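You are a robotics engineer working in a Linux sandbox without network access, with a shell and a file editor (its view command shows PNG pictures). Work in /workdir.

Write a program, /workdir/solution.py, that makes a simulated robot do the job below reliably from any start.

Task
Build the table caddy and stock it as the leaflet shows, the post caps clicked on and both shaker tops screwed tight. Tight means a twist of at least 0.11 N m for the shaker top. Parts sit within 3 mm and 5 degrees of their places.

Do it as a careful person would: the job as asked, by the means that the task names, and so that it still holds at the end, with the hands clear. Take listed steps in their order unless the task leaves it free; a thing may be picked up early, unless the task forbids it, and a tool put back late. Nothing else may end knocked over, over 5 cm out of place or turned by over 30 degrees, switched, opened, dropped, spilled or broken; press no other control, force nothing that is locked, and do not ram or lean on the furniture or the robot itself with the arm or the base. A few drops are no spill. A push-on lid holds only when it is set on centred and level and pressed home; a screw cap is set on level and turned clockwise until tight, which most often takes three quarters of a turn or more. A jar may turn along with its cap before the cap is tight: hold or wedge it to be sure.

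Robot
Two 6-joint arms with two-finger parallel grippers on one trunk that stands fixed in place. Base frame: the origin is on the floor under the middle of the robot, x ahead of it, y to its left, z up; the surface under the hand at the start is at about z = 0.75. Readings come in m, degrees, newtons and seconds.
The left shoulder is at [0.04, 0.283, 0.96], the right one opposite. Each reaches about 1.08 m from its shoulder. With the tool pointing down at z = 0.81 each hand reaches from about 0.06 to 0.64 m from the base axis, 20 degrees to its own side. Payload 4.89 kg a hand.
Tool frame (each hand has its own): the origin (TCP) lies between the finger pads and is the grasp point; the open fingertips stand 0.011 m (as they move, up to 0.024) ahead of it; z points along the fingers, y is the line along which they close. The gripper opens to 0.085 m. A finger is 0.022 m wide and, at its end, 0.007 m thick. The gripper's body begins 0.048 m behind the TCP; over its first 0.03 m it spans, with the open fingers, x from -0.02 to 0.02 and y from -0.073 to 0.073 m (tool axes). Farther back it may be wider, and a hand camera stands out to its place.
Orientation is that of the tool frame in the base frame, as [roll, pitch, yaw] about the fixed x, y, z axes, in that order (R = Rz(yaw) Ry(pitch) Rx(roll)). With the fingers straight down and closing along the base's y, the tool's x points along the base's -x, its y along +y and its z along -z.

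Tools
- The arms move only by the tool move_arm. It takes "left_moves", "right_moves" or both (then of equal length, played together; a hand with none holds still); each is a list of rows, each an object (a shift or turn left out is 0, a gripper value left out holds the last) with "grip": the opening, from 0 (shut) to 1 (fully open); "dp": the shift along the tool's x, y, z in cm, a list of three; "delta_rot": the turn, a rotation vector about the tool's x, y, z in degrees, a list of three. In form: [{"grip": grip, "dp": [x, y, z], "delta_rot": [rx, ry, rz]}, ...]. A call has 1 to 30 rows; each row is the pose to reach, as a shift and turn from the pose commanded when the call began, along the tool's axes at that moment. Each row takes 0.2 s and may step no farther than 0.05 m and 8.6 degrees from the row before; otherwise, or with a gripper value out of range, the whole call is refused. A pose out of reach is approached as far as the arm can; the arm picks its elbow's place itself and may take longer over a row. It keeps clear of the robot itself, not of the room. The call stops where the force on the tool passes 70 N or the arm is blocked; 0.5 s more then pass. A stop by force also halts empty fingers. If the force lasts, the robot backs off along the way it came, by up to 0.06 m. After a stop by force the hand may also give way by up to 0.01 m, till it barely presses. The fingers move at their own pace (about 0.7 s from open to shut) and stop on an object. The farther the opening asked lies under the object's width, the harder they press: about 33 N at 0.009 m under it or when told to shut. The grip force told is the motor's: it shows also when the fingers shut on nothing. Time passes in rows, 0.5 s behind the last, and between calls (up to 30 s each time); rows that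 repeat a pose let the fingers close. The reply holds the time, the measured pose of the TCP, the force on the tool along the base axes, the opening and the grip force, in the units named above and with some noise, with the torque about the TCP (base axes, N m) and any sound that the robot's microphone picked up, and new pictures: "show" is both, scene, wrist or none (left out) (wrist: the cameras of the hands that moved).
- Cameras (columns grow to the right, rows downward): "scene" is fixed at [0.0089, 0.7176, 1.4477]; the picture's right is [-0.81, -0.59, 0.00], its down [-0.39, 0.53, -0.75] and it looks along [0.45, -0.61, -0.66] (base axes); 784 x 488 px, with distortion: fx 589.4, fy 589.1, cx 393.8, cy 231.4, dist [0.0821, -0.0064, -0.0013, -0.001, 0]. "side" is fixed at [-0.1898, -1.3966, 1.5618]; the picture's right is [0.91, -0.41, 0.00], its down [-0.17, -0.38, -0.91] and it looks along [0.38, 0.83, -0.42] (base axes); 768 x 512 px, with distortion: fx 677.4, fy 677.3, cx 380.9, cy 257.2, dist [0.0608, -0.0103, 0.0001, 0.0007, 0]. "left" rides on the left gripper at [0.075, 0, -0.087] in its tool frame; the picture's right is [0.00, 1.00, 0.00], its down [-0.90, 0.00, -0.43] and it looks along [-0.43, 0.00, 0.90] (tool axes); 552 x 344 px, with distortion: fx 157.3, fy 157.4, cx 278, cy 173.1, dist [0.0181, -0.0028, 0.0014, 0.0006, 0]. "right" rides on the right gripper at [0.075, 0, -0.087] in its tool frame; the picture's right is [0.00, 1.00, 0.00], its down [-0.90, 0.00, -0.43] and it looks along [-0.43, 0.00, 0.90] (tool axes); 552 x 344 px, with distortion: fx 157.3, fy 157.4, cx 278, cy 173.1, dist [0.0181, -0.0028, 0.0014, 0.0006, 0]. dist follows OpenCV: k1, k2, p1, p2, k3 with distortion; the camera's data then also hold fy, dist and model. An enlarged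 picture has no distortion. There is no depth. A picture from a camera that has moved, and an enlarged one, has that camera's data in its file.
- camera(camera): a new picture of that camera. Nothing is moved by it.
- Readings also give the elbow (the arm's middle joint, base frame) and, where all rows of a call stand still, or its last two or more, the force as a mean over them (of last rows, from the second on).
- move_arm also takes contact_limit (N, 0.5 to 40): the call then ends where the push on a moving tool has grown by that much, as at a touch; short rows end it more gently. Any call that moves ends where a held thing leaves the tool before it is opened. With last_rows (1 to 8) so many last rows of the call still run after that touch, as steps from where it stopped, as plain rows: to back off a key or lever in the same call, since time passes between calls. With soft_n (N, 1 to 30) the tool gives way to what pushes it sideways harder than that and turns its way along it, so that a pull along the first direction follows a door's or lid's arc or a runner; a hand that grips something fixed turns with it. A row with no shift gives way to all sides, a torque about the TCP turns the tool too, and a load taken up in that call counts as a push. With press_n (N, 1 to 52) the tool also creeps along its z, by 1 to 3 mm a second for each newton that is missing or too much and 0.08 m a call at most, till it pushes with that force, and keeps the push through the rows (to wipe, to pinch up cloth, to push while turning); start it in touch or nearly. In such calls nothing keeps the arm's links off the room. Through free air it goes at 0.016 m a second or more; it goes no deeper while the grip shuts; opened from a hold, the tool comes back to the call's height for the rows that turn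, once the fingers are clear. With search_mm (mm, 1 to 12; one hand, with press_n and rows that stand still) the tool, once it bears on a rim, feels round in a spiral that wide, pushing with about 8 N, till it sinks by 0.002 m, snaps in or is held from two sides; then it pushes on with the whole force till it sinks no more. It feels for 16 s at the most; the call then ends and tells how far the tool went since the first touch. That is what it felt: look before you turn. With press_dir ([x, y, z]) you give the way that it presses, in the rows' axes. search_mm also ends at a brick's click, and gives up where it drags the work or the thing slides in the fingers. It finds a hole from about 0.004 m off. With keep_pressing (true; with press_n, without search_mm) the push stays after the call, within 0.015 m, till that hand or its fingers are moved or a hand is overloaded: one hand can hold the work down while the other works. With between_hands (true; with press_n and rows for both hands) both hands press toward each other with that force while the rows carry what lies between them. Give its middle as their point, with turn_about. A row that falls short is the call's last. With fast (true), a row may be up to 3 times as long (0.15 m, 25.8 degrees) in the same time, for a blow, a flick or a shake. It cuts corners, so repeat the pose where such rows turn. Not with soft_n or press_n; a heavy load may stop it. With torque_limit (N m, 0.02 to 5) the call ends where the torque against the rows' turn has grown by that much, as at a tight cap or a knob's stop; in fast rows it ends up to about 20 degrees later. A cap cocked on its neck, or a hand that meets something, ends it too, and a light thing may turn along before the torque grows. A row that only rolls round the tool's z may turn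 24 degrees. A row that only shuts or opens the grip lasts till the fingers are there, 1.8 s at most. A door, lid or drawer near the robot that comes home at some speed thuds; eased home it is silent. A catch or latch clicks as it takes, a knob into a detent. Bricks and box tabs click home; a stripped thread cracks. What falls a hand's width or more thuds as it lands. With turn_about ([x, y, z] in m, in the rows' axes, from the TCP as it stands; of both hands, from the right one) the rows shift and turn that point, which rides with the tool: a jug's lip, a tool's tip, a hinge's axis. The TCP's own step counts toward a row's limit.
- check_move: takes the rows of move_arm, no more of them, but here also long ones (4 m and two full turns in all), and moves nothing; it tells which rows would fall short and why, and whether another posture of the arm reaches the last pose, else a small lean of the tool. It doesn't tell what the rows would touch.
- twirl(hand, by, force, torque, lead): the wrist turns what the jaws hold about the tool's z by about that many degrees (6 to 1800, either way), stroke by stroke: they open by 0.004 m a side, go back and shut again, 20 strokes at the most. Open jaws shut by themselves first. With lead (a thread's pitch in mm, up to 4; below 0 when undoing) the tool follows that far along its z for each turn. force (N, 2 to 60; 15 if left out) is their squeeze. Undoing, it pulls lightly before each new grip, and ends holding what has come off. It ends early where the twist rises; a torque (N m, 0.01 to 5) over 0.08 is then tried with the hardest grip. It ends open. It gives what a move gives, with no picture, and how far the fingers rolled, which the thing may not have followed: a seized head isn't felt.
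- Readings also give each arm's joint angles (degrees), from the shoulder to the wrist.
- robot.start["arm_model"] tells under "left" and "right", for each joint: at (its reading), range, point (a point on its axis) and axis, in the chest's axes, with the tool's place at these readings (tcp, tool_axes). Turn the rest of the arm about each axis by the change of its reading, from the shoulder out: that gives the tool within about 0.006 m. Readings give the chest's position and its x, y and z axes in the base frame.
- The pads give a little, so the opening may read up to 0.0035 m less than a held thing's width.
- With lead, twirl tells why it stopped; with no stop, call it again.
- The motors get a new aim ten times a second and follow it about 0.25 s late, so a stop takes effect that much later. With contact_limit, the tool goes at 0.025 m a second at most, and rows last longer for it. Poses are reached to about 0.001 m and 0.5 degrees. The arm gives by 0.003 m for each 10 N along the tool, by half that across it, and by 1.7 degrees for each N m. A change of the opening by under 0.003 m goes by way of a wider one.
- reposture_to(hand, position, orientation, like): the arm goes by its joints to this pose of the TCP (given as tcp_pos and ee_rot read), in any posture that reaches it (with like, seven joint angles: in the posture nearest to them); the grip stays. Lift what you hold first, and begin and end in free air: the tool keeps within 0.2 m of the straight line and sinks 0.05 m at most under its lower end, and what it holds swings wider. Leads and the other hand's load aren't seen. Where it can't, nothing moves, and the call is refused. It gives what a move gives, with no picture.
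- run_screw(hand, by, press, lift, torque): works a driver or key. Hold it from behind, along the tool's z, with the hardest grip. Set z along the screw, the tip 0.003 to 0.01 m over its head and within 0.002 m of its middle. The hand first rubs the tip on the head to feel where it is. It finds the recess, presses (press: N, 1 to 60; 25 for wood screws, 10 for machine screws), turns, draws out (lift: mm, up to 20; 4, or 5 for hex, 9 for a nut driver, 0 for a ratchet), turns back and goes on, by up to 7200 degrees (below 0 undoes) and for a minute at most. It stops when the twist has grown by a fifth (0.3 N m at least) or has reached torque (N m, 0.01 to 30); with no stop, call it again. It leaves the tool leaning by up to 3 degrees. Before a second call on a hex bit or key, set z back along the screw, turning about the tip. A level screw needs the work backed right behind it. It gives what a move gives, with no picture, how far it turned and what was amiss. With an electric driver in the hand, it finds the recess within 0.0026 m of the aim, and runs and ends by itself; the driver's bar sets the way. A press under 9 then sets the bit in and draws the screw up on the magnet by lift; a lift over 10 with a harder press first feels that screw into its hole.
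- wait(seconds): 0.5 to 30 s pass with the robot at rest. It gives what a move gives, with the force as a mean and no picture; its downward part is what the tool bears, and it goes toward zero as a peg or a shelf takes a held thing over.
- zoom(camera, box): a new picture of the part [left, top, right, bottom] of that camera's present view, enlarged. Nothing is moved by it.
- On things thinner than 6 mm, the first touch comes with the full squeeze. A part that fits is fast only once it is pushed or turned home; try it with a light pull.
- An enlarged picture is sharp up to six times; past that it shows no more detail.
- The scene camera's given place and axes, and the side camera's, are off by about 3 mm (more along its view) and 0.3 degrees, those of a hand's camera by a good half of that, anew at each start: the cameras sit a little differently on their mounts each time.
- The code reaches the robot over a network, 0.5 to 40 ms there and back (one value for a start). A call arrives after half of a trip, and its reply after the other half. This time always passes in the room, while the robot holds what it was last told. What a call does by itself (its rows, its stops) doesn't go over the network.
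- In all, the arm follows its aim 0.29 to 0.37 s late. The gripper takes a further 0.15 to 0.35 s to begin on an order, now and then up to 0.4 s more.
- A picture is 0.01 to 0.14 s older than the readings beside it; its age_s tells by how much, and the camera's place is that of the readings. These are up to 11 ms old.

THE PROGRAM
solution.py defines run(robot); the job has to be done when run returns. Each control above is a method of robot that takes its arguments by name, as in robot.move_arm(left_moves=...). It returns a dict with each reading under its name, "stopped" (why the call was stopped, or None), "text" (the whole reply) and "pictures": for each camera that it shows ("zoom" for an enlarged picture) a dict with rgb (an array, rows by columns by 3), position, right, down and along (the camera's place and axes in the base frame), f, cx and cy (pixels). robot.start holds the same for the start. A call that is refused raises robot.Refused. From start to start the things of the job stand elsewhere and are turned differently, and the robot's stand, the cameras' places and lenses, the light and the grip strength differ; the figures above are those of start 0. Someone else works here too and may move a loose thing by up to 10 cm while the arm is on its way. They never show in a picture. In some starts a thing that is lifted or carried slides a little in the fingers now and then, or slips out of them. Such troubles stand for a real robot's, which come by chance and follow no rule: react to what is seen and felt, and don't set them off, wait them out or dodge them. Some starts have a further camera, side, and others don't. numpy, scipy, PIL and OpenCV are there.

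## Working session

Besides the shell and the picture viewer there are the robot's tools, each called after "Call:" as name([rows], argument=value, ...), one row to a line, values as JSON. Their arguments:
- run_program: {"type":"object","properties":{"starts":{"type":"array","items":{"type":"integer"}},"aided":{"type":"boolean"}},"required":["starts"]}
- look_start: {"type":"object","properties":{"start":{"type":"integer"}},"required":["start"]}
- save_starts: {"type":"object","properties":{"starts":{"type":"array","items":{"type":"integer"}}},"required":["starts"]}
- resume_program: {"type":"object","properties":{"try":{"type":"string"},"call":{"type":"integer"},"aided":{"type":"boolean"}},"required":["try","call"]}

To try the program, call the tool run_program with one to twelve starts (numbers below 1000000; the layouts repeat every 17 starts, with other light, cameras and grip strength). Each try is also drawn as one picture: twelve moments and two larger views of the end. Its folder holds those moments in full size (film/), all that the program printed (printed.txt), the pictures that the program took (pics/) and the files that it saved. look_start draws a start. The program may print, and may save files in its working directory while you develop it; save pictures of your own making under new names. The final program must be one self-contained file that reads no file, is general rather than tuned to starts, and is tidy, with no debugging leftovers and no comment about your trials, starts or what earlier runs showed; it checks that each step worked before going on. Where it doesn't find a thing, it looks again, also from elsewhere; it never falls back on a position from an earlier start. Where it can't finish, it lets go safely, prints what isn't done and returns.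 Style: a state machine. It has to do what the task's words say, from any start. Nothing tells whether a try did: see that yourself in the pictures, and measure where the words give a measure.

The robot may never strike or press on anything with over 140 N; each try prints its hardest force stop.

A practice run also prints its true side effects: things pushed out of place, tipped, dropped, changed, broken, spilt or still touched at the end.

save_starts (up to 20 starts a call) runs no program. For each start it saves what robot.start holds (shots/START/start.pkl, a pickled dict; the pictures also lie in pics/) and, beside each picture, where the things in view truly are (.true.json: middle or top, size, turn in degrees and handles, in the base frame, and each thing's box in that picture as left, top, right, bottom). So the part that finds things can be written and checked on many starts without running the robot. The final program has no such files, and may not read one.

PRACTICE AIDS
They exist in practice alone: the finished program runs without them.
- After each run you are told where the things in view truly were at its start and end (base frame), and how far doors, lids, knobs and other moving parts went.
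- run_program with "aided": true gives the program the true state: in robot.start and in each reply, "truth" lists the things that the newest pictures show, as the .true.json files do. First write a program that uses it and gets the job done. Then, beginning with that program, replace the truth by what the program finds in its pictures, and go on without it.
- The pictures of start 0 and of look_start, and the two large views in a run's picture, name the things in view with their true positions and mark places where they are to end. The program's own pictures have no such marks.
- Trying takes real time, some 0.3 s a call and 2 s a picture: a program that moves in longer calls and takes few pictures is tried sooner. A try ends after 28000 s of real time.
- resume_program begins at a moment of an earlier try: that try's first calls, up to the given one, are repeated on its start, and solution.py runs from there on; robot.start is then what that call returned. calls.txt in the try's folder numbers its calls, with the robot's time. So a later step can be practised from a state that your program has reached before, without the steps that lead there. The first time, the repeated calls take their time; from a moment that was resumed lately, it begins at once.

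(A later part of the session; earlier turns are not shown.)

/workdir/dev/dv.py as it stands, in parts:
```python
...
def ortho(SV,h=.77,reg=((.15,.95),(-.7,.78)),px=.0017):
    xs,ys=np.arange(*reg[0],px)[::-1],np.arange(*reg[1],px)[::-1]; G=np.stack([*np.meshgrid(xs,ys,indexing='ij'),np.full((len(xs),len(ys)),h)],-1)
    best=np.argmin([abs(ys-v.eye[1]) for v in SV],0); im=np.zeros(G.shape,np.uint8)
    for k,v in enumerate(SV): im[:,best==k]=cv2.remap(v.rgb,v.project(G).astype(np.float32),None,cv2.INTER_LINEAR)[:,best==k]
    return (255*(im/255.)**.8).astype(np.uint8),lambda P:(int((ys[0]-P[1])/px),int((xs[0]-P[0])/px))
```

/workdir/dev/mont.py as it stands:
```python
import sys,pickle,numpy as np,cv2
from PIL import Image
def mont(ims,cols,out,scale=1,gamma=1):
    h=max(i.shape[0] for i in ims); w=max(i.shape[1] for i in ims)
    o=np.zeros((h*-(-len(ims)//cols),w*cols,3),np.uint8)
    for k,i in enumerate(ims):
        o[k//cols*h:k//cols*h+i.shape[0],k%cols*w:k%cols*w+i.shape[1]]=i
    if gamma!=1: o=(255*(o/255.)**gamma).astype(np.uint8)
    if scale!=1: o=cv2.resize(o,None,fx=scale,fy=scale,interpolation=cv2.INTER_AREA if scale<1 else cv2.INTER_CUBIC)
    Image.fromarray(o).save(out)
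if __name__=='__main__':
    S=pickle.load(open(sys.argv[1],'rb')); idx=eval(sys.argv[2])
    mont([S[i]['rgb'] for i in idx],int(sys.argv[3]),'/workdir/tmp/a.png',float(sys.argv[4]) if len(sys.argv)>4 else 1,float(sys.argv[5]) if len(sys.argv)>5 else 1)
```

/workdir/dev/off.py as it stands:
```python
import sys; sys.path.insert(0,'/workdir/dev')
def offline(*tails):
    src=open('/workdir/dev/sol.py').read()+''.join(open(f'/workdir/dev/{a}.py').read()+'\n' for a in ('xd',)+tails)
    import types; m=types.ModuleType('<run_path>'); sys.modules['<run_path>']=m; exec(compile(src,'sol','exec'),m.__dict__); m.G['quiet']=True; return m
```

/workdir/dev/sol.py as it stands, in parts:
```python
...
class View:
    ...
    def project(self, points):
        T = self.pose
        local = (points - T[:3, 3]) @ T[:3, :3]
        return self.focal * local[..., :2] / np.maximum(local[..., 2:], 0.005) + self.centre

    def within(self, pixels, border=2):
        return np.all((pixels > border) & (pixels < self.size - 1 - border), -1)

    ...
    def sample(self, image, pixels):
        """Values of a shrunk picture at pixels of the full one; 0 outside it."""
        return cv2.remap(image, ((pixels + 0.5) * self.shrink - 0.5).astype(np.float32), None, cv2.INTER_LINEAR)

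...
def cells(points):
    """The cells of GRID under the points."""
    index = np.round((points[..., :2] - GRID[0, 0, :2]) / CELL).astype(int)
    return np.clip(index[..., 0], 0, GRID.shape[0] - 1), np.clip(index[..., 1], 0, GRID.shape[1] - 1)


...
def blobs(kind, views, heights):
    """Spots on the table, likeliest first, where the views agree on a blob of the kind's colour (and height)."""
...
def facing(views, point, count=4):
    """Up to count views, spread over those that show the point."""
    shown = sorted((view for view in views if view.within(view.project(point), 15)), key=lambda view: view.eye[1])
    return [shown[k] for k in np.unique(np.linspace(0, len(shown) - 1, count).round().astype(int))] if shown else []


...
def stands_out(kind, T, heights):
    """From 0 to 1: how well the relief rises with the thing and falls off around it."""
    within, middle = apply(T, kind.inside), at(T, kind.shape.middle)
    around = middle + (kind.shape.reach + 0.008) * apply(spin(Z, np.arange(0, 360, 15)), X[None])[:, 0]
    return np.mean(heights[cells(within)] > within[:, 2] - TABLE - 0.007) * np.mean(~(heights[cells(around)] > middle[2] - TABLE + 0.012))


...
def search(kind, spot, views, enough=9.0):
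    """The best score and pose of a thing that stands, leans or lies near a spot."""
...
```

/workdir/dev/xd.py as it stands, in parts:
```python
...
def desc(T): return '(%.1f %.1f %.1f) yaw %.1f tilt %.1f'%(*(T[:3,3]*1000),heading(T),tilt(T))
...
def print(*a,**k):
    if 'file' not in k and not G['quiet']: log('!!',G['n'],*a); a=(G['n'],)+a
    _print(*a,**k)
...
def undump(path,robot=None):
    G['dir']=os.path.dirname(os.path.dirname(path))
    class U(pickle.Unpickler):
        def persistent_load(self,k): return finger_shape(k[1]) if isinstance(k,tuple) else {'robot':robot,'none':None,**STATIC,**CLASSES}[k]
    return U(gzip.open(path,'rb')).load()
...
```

```bash
cd /workdir; sed -n '70,$p' dev/src/45_find.py; cat dev/src/40_sight.py
```

```text
    return edges / np.maximum(shown, 60) + kind.tint * contrast - 0.04 * np.minimum(tilt(poses) / 15, 1)


def colouring(kind, T, views):
    """From 0 to 1: how much of the thing has the colour of its kind."""
    within, inside = sum(view.resemblance(kind, T[None]) for view in views)[2:4, 0]
    return within / max(inside, 1)


def stands_out(kind, T, heights):
    """From 0 to 1: how well the relief rises with the thing and falls off around it."""
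    within, middle = apply(T, kind.inside), at(T, kind.shape.middle)
    around = middle + (kind.shape.reach + 0.008) * apply(spin(Z, np.arange(0, 360, 15)), X[None])[:, 0]
    return np.mean(heights[cells(within)] > within[:, 2] - TABLE - 0.007) * np.mean(~(heights[cells(around)] > middle[2] - TABLE + 0.012))


def grounded(shape, poses, highest=0.02):
    """The poses, raised or lowered till the thing's lowest point is on the table, or at most so high above it."""
    foot = apply(poses, shape.hull)[..., 2].min(-1) - TABLE
    return moved(poses, (np.clip(foot, 0, highest) - foot)[..., None] * Z)


def jostled(shape, poses, free):
    motion = RANDOM.standard_normal((len(poses), 6)) @ free.T
    return moved(turned(poses, motion[:, 3:], at(poses, shape.middle)), motion[:, :3])


def breed(kind, poses, views, free, resting=True):
    """Breed the likeliest of the poses for some rounds, with ever smaller changes.  Gives the best score and pose."""
    for size in 0.62 ** np.arange(6):
        scores = resemblance(kind, poses, views)
        best = poses[np.argsort(-scores)[:int(5 + 35 * size)]]
        young = jostled(kind.shape, np.repeat(best, 400 // len(best), 0), free * size)
        if resting:
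            rolled = best[0] @ shift(*kind.shape.middle) @ QUARTER_TURNS @ shift(*-kind.shape.middle)
            young = grounded(kind.shape, np.concatenate([young, rolled]))
        poses = np.concatenate([best, young])
    return scores.max(), kind.righted(best[0])


def search(kind, spot, views, enough=9.0):
    """The best score and pose of a thing that stands, leans or lies near a spot."""
    count, results = 6000 if kind in FLAT else 1200, []
    rests = [np.eye(4), spin(X, RANDOM.uniform(10, 50, count)) @ spin(Z, 90 * RANDOM.integers(0, 4, count)),
             RANDOM.choice(QUARTER_TURNS[tilt(QUARTER_TURNS) > 45], count)]
    for rest in rests[:1] if kind in FLAT else rests:
        poses = spin(Z, RANDOM.uniform(0, 360, count)) @ rest @ shift(*-kind.shape.middle)
        poses = grounded(kind.shape, moved(poses, spot + RANDOM.normal(0, 0.3 * kind.blob + MM, (count, 3))), 0)
        if kind in FLAT:
            results.append(breed(kind, poses, views, freedom((10, 10, 0), (0, 0, 6))))
        else:
            results.append(breed(kind, moved(poses, Z * 8 * MM * RANDOM.integers(0, 2, (count, 1))), views, freedom(3, 7)))
        if results[-1][0] > enough:
            break
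    return max(results, key=lambda result: result[0])


def best_fit(shape, starts, views, free, others, reaches=(10, 6, 4, 3)):
    """The best of the fits from several starts; the first start has a small lead."""
    rough = [fit(shape, T, views, free, others, reaches[:-1]) for T in starts]
    best = max(range(len(rough)), key=lambda k: rough[k].support + 0.02 * (k == 0))
    return fit(shape, rough[best].pose, views, free, others, reaches[-1:] * 2)


def level(shape, T):
    """The pose with its most nearly level face made level, resting on the nearest of the usual supports."""
    up = T[:3, np.argmax(np.abs(T[2, :3]))]
    T = turned(T, swing(up * np.sign(up[2]), Z), at(T, shape.middle))
    rises = TABLE + np.array([0, MAT_TOP, FLOOR * MM]) - apply(T, shape.hull)[:, 2].min()
    return moved(T, Z * rises[np.argmin(np.abs(rises))])


def identify(kind, guess, views, others):
    """The best fit of a loose thing near a guessed pose, from close views."""
    shape, reaches = kind.shape, (10, 6, 4, 3, 2)
    if kind in BOARDS and tilt(guess) < 4:
        standing = fit(shape, guess, views, freedom((2, 1, 0.3), (2, 0.02, 0.7), guess), others, reaches)
        if standing.support > 0.6:
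            return standing
    found = search(kind, at(guess, shape.middle), views, 0.9)[1]
    starts = [found, level(shape, found), guess]
    if kind in (*LIDS, END, DIVIDER):
        starts += [moved(turned(found, math.pi * found[:3, 1], at(found, shape.middle)), Z * rise * MM) for rise in (-3, 0, 3)]
    fits = [fit(shape, T, views, freedom(3, 3), others, reaches) for T in starts]
    best = max(fits, key=lambda result: result.support - 0.03 * (tilt(kind.righted(result.pose)) > 60))
    resting = level(shape, best.pose)
    if norm(apply(resting, shape.hull) - apply(best.pose, shape.hull)).max() < 4 * MM:
        resting = fit(shape, resting, views, freedom((2, 2, 0.2), (0.1, 0.1, 3)), others, reaches[1:])
        best = resting if resting.support > best.support - 0.05 else best
    return best._replace(pose=kind.righted(best.pose))


def detect(kind, views, heights, taken, tries):
    """Likely poses of things of a kind, with their scores, best first, away from the (shape, pose) pairs that are taken."""
    def vacant(point):
        return kind in FLAT or all(shape.distance(at(inv(T), point)[None])[0] > 3 * MM for shape, T in taken)

    found = []
    for spot in [spot for spot in blobs(kind, views, heights) if vacant(spot) and facing(views, spot)][:tries]:
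        near = facing(views, spot)
        score, T = search(kind, spot, near, 0.9)
        if kind is FULL_RACK:
            slots = [T @ spin(Z, turn) @ shift(y=slot * 43 * MM) for turn in (0, 180) for slot in (-2, -1, 0, 1, 2)]
            score, T = max((breed(kind, S[None], near, freedom((6, 6, 0), (0, 0, 3))) for S in slots), key=lambda result: result[0])
        if kind in (*POTS, *LIDS, CARTON):
            score += 0.3 * (stands_out(kind, T, heights) - 0.7)
        found.append((score, T))
    kept = []
    for score, T in sorted(found, key=lambda entry: -entry[0]):
        middle = at(T, kind.shape.middle)
        if score > 0.3 and vacant(middle) and all(norm((middle - at(S, kind.shape.middle))[:2]) > 0.02 for _, S in kept):
            kept.append((score, T))
    return kept


# ---------------------------------------------------------------------- sight

CAMERA = frame(unit([-0.9026, 0, -0.4305]), unit([-0.4305, 0, 0.9026]), (0.075, 0, -0.087))
FRAME, FOCAL = np.array([552, 344]), 157.3


class Camera:
    """What is known of a hand camera's errors: how it sits, the bias of its given place, its colour cast."""

    def __init__(self):
        self.mount, self.bias, self.count, self.cast = np.zeros(6), np.zeros(6), 0, np.zeros(2)

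    def compare(self, given, tcp):
        nominal = tcp @ CAMERA
        self.count += 1
        self.bias += (np.r_[(nominal - given)[:3, 3], turn_between(given, nominal)] - self.bias) / self.count

    def correct(self, given):
        steady = pose(cv2.Rodrigues(self.bias[3:])[0] @ given[:3, :3], given[:3, 3] + self.bias[:3])
        return steady @ pose(cv2.Rodrigues(self.mount[3:])[0], self.mount[:3])


class View:
    """An enlarged picture from a hand camera, and the things that stood in its way."""

    def __init__(self, picture, camera, tcp, screens=()):
        self.rgb, self.camera, self.screens = picture["rgb"], camera, list(screens)
        self.given = frame(picture["down"], picture["along"], picture["position"])
        camera.compare(self.given, tcp)
        self.focal, self.centre = picture["f"], np.array([picture["cx"], picture["cy"]])
        self.size = np.array(self.rgb.shape[1::-1])
        self.tone = cv2.GaussianBlur(np.sqrt(self.rgb.astype(np.float32) + 8), (0, 0), 0.8)
        self.shrink = min(1.0, (self.given[2, 3] - TABLE) / self.focal / (1.3 * MM))
        self._maps = {}

    @property
    def pose(self):
        return self.camera.correct(self.given)

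    @property
    def eye(self):
        return self.pose[:3, 3]

    def project(self, points):
        T = self.pose
        local = (points - T[:3, 3]) @ T[:3, :3]
        return self.focal * local[..., :2] / np.maximum(local[..., 2:], 0.005) + self.centre

    def within(self, pixels, border=2):
        return np.all((pixels > border) & (pixels < self.size - 1 - border), -1)

    def hues(self):
        """The picture, shrunk, as log(red / green), log(blue / green) and log brightness."""
        small = cv2.resize(self.rgb, None, fx=self.shrink, fy=self.shrink, interpolation=cv2.INTER_AREA)
        red, green, blue = np.log(small.astype(np.float32) + 4).transpose(2, 0, 1)
        return np.dstack([red - green, blue - green, green - np.median(green)])

    def grain(self):
        """The shrunk picture's edges, as strength times the cosine and sine of twice their direction."""
        small = cv2.resize(np.sqrt(self.rgb.astype(np.float32) + 8), None, fx=self.shrink, fy=self.shrink, interpolation=cv2.INTER_AREA)
        dx, dy = (cv2.Sobel(small, -1, *order) / 8 for order in ((1, 0), (0, 1)))
        doubled = np.dstack([np.sum(dx * dx - dy * dy, 2), np.sum(2 * dx * dy, 2)])
        return cv2.GaussianBlur(doubled / (norm(doubled)[..., None] + 0.45 ** 2), (0, 0), 0.7)

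    def likeness(self, colour):
        if colour not in self._maps:
            red, red_width, blue, blue_width, darkest, lightest = colour
            off = (self.hues[..., :2] - self.camera.cast - (red, blue)) / (red_width, blue_width)
            bounds = np.clip(0.5 + 2.5 * np.minimum(self.hues[..., 2] - darkest, lightest - self.hues[..., 2]), 0, 1)
            self._maps[colour] = cv2.GaussianBlur((bounds / (1 + (np.sum(off ** 2, 2) / 2) ** 2)).astype(np.float32), (0, 0), 0.7)
        return self._maps[colour]

    def sample(self, image, pixels):
        """Values of a shrunk picture at pixels of the full one; 0 outside it."""
        return cv2.remap(image, ((pixels + 0.5) * self.shrink - 0.5).astype(np.float32), None, cv2.INTER_LINEAR)

    def resemblance(self, kind, poses):
        """For each pose, sums and their counts: of matching edges, of the colour within, of the colour around."""
        shape, index, count = kind.shape, kind.sparse, len(kind.sparse)
        local = (inv(self.pose) @ poses).astype(np.float32)
        points = apply(local, np.vstack([shape.skin[index], kind.inside, shape.middle]).astype(np.float32))
        rays = points[..., :2] / np.maximum(points[..., 2:], 0.005)
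        pixels = np.float32(self.focal) * rays + self.centre.astype(np.float32)
        seen, eye = self.within(pixels), inv(local)[:, :3, 3]
        front_a, front_b = (eye @ n[index].T > np.sum(n * shape.core, 1)[index] for n in (shape.a, shape.b))
        outline = seen[:, :count] & (front_a != front_b)
        shown = outline | (seen[:, :count] & front_a & (shape.radius[index] < 2.5 * MM))
        along = shape.along[index].astype(np.float32) @ np.swapaxes(local[:, :3, :3], 1, 2)
        u, v = (along[..., k] - rays[:, :count, k] * along[..., 2] for k in (0, 1))
        grain = self.sample(self.grain, pixels[:, :count])
        agree = (grain[..., 0] * (v * v - u * u) - grain[..., 1] * 2 * u * v) / (u * u + v * v + 1e-9)
        outward = np.stack([v, -u], -1) / (np.hypot(u, v)[..., None] + 1e-9)
        outward *= np.sign(np.sum(outward * (pixels[:, :count] - pixels[:, -1:]), -1))[..., None]
        lopsided = norm(np.sum((agree * outline)[..., None] * outward, 1))
        likeness = self.likeness(kind.colour)
        around = self.sample(likeness, pixels[:, :count] + outward * np.float32(3 / self.shrink))
        return np.array([np.sum(agree * shown, 1) - 0.6 * lopsided, shown.sum(1),
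                         self.sample(likeness, pixels[:, count:]).sum(1), seen[:, count:].sum(1),
                         np.sum(around * outline, 1), outline.sum(1)])

    def screened(self, points, others=()):
        """Which of the points lie behind the hands or behind one of the others (shape, pose)."""
        hidden, eye, middle = np.zeros(len(points), bool), self.eye, points.mean(0)
        way, spread = unit(middle - eye), norm(points - middle).max()
        for shape, T in [*self.screens, *others]:
            offset = at(T, shape.middle) - eye
            if norm(offset - way * np.clip(offset @ way, 0, norm(middle - eye))) < shape.reach + spread:
                back = inv(T)
                hidden |= shape.hides(at(back, eye), apply(back, points))
        return hidden

    def edges(self, shape, T, reach, others=()):
        """For each contour point in sight: the picture's edges within reach pixels across it."""
        eye = at(inv(T), self.eye)
        points, normals, shown, outline = shape.contour(eye)
        index = np.flatnonzero(shown & self.within(self.project(apply(T, points))))
        probes = points[index] + 0.4 * MM * normals[index]
        if len(index):
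            index = index[~(shape.hides(eye, probes) | self.screened(apply(T, probes), others))]
        if len(index) < 4:
            return None
        points = apply(T, points[index])
        pixels = self.project(points)
        along = unit(self.project(points + MM * shape.along[index] @ T[:3, :3].T) - pixels)
        across = np.stack([-along[:, 1], along[:, 0]], 1)
        line = pixels[:, None] + np.arange(-reach - 2, reach + 3)[:, None] * across[:, None]
        tone = sum(cv2.remap(self.tone, (line + k * along[:, None]).astype(np.float32), None, cv2.INTER_LINEAR,
                             borderMode=cv2.BORDER_REPLICATE) for k in (-1.5, 0, 1.5))
        slope = norm(tone[:, 2:] - tone[:, :-2]) / 6
        before, here, after = slope[:, :-2], slope[:, 1:-1], slope[:, 2:]
        offsets = np.arange(-reach, reach + 1) + np.clip(
            0.5 * (before - after) / np.minimum(before - 2 * here + after, -1e-6), -0.5, 0.5)
        strengths = ((here > before) & (here >= after)) * here ** 2 / (here ** 2 + 0.25 ** 2)
        return Edges(index, points, across, offsets, strengths, outline[index])

    def gradients(self, edges, middle):
        """How the edges move across themselves with a shift and turn of the thing, and of the mount."""
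        T = self.pose
        local = (edges.points - T[:3, 3]) @ T[:3, :3]
        pull = np.column_stack([edges.across, -np.sum(edges.across * local[:, :2], 1) / local[:, 2]]) * self.focal / local[:, 2:]
        world = pull @ T[:3, :3].T
        return np.hstack([world, np.cross(edges.points - middle, world)]), -np.hstack([pull, np.cross(local, pull)])


Edges = collections.namedtuple("Edges", "index points across offsets strengths outline")
Fit = collections.namedtuple("Fit", "pose support count doubt")
MOUNT_PLAY = np.array([0.002] * 3 + [0.003] * 3)


def freedom(shifts, degrees, T=np.eye(4)):
    """The motions that a fit may make: likely shifts (mm) and turns along the axes of T."""
    return np.kron(np.eye(2), T[:3, :3]) * np.concatenate([np.ones(3) * shifts * MM, np.radians(np.ones(3) * degrees)])


def fit(shape, T, views, free, others=(), reaches=(10, 6, 3), cameras=()):
    """Refine a pose till the shape's contour lies on the pictures' edges; the given cameras are refined with it."""
    state = np.concatenate([np.zeros(6), *(camera.mount / MOUNT_PLAY for camera in cameras)])
    for reach in reaches:
        middle, rows, found = at(T, shape.middle), [], []
        for view in views:
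            edges = view.edges(shape, T, reach, others)
            if edges:
                of_thing, of_mount = view.gradients(edges, middle)
                rows.append(np.hstack([of_thing @ free, *(of_mount * MOUNT_PLAY * (c is view.camera) for c in cameras)]))
                found.append(edges)
        if not found:
            return Fit(T, 0.0, 0, np.full(6, np.inf))
        J, offsets, strengths = np.vstack(rows), np.vstack([e.offsets for e in found]), np.vstack([e.strengths for e in found])
        step = np.zeros(len(state))
        for blur in np.geomspace(reach / 2, max(0.7, reach / 5), 8):
            votes = strengths * np.exp(-0.5 * ((offsets - (J @ step)[:, None]) / blur) ** 2)
            total = votes.sum(1)
            weights = total / (total + 0.2) / blur ** 2
            normal = J.T @ (J * weights[:, None]) + np.eye(len(state))
            step = np.linalg.solve(normal, J.T @ (weights * (votes * offsets).sum(1) / (total + 1e-9)) - state)
        state += step
        motion = free @ step[:6]
        T = trued(moved(turned(T, motion[3:], middle), motion[:3]))
        for k, camera in enumerate(cameras, 1):
            camera.mount = state[6 * k:6 * k + 6] * MOUNT_PLAY
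    doubt = np.sqrt(np.diag(free @ np.linalg.inv(normal)[:6, :6] @ free.T))
    return Fit(T, float(np.minimum(total, 1).mean()), len(total), doubt)
```

```bash
cd /workdir; cat > tmp/sv.py <<'EOF'
import sys,glob; sys.path.insert(0,'dev')
from off import offline
m=offline(); globals().update({k:v for k,v in m.__dict__.items() if not k.startswith('__') and k!='print'})
import dv
f=sorted(glob.glob('runs/%s/rec/*detect_PEPPER*'%sys.argv[1]))[int(sys.argv[2])]
_,(kind,V,H,taken,n),_,r=undump(f)
im,px=dv.ortho(V,reg=((.2,.9),(-.6,.45)),px=.001)
h=np.nan_to_num(H.astype(float)); hm=cv2.applyColorMap(np.clip(h/.16*255,0,255).astype(np.uint8),cv2.COLORMAP_TURBO)
x0,y0=cells(np.array([.2,-.6])); x1,y1=cells(np.array([.9,.45]))
hm=cv2.resize(hm[x0:x1,y0:y1][::-1,::-1],im.shape[1::-1],interpolation=0)
cv2.imwrite('tmp/a.png',np.vstack([im[...,::-1],hm]))
EOF
python3 tmp/sv.py 044_start57 0
```

```text
(no output)
```

View /workdir/tmp/a.png

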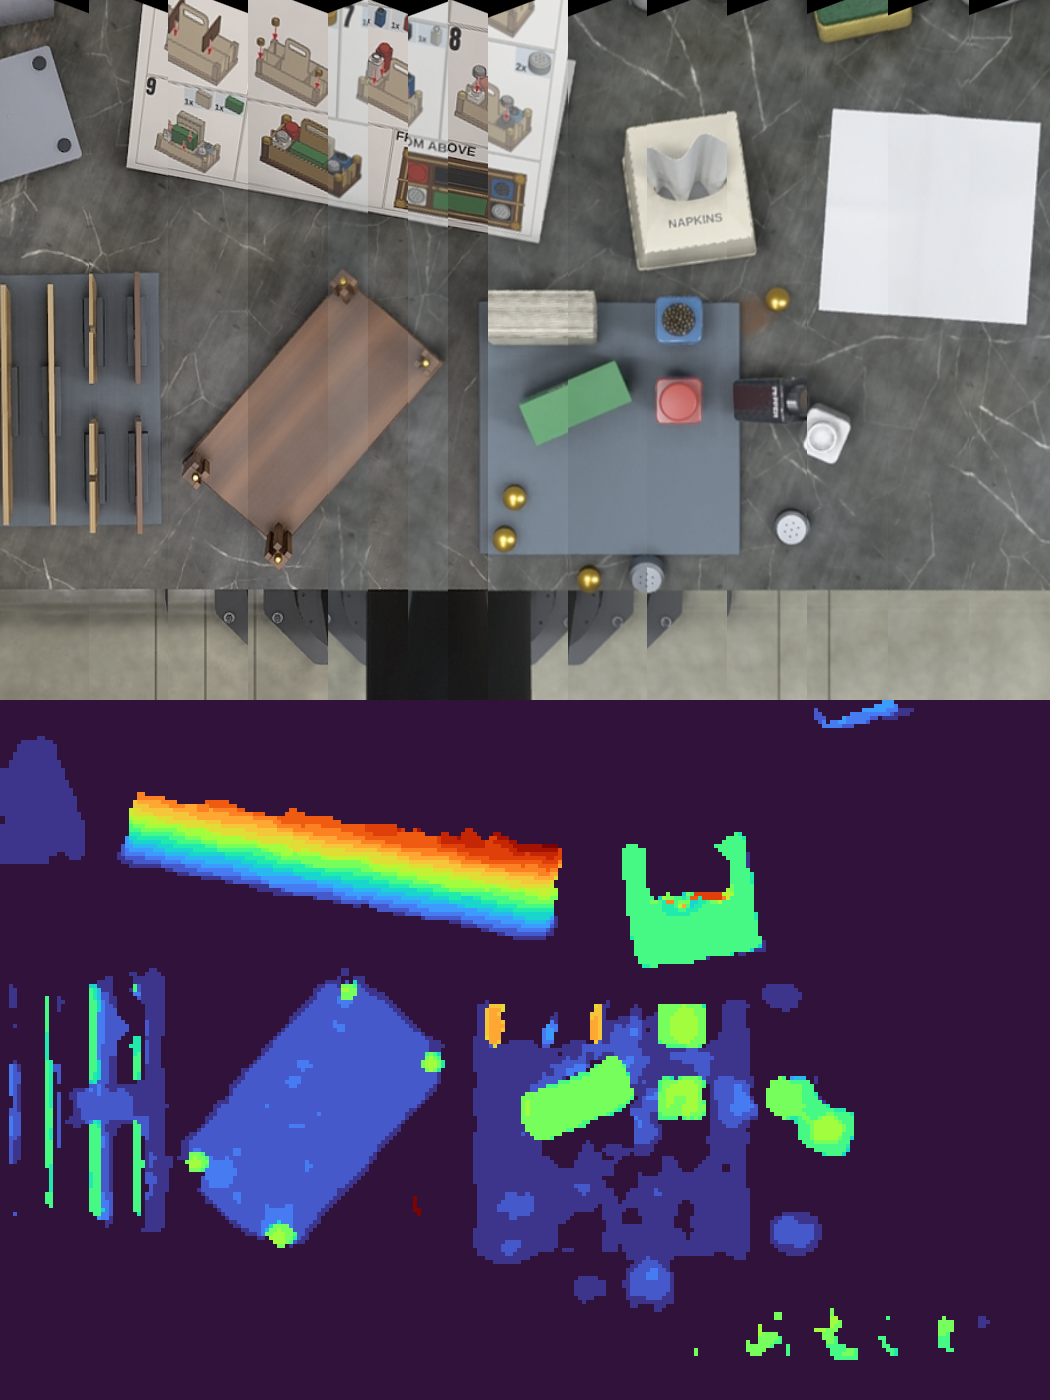

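```bash
cd /workdir; cat > tmp/t2.py <<'EOF'
import sys,glob; sys.path.insert(0,'dev')
from off import offline
m=offline(); globals().update({k:v for k,v in m.__dict__.items() if not k.startswith('__') and k!='print'})
for K in ('PEPPER','TOP'):
    f=sorted(glob.glob('runs/044_start57/rec/*detect_%s*'%K))[0]
    _,(kind,V,H,taken,n),_,r=undump(f); H=H.astype(float)
    for s in blobs(kind,V,H)[:14]:
        near=facing(V,s)
        if near:
            sc,T=search(kind,s,near,.9); print(K,s*1e3,'%.2f'%sc,'so %.2f'%stands_out(kind,T,H),desc(T))
    if K=='TOP':
        for v in V:
            p=v.project(np.array([.32,-.2,.765]))
            if v.within(p): print(v.sample(v.hues,p[None,None]),v.camera.cast)
EOF
python3 tmp/t2.py
```

```text
PEPPER [712. -12. 790.] 0.37 so 0.38 (705.5 -28.8 764.3) yaw -100.1 tilt 30.9
PEPPER [ 508. -348.  790.] 0.24 so 0.85 (499.6 -343.7 750.9) yaw 171.9 tilt 2.5
PEPPER [ 160. -528.  790.] 0.32 so 0.10 (153.7 -528.5 751.2) yaw 90.6 tilt 2.0
PEPPER [172. 532. 790.] 0.29 so 0.00 (154.1 493.6 772.9) yaw -19.7 tilt 76.8
PEPPER [160. 216. 790.] 0.26 so 0.00 (195.7 209.7 780.1) yaw -160.1 tilt 54.1
PEPPER [160. 296. 790.] 0.25 so 0.00 (193.1 298.3 776.3) yaw 80.1 tilt 54.5
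PEPPER [160. 452. 790.] 0.26 so 0.00 (191.6 450.2 773.7) yaw -158.1 tilt 53.8
PEPPER [160. 376. 790.] 0.24 so 0.00 (187.9 376.3 768.5) yaw 20.0 tilt 55.1
PEPPER [568. 528. 790.] 0.23 so 0.00 (548.9 522.4 836.6) yaw -87.3 tilt 163.7
PEPPER [ 160. -288.  790.] 0.26 so 0.00 (191.5 -292.5 775.5) yaw -86.6 tilt 53.8
PEPPER [ 160. -448.  790.] 0.27 so 0.00 (188.3 -442.6 771.3) yaw -104.2 tilt 54.7
PEPPER [ 160. -208.  790.] 0.27 so 0.00 (194.4 -206.2 779.5) yaw 85.1 tilt 54.0
PEPPER [608. 528. 790.] 0.27 so 0.00 (609.7 571.0 782.8) yaw 101.3 tilt 100.0
PEPPER [ 160. -124.  790.] 0.16 so 0.00 (191.9 -89.9 817.2) yaw 35.3 tilt 129.7
TOP [ 368.   -344.    762.15] 1.00 so 1.00 (369.8 -342.9 766.4) yaw 12.0 tilt 179.4
TOP [744.   308.   762.15] 0.69 so 0.05 (725.7 302.3 775.2) yaw -44.1 tilt 70.9
TOP [ 604.   -384.    762.15] 0.73 so 0.10 (587.9 -393.3 767.3) yaw 17.9 tilt 83.6
TOP [ 460.   -380.    762.15] 0.47 so 0.75 (466.7 -390.7 778.6) yaw -99.8 tilt 42.6
TOP [ 768.   -576.    762.15] 0.48 so 0.10 (756.8 -589.3 767.7) yaw -173.7 tilt 91.2
TOP [ 780.   -396.    762.15] 0.39 so 0.10 (773.0 -379.1 767.3) yaw -43.7 tilt 83.9
TOP [716.   160.   762.15] 0.89 so 0.41 (701.1 146.6 768.4) yaw -105.5 tilt 72.2
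TOP [704.    84.   762.15] 0.70 so 0.33 (689.2 92.4 769.6) yaw -61.7 tilt 74.8
TOP [ 592.   -564.    762.15] 0.74 so 0.15 (576.3 -555.3 767.5) yaw -117.1 tilt 85.1
TOP [676.   -84.   762.15] 0.49 so 0.65 (678.3 -94.3 777.3) yaw 36.5 tilt 95.1
TOP [728.   204.   762.15] 0.65 so 0.34 (710.4 200.8 766.6) yaw 80.6 tilt 71.8
TOP [ 772.   -544.    762.15] 0.77 so 0.00 (778.5 -544.3 772.7) yaw -90.0 tilt 118.5
TOP [ 320.   -200.    762.15] 0.85 so 0.97 (320.9 -197.2 768.7) yaw 15.1 tilt 169.0
TOP [780.   308.   762.15] 0.49 so 0.65 (772.9 320.1 780.8) yaw -3.4 tilt 92.6
[[[-0.04  0.06 -0.06]]] [-0.02 -0.01]
[[[-0.05  0.06  0.04]]] [-0.02 -0.01]
[[[-0.05  0.08  0.39]]] [-0.02 -0.01]
[[[-0.03  0.06  0.68]]] [-0.02 -0.01]
[[[-0.03  0.05  0.83]]] [-0.02 -0.01]
```

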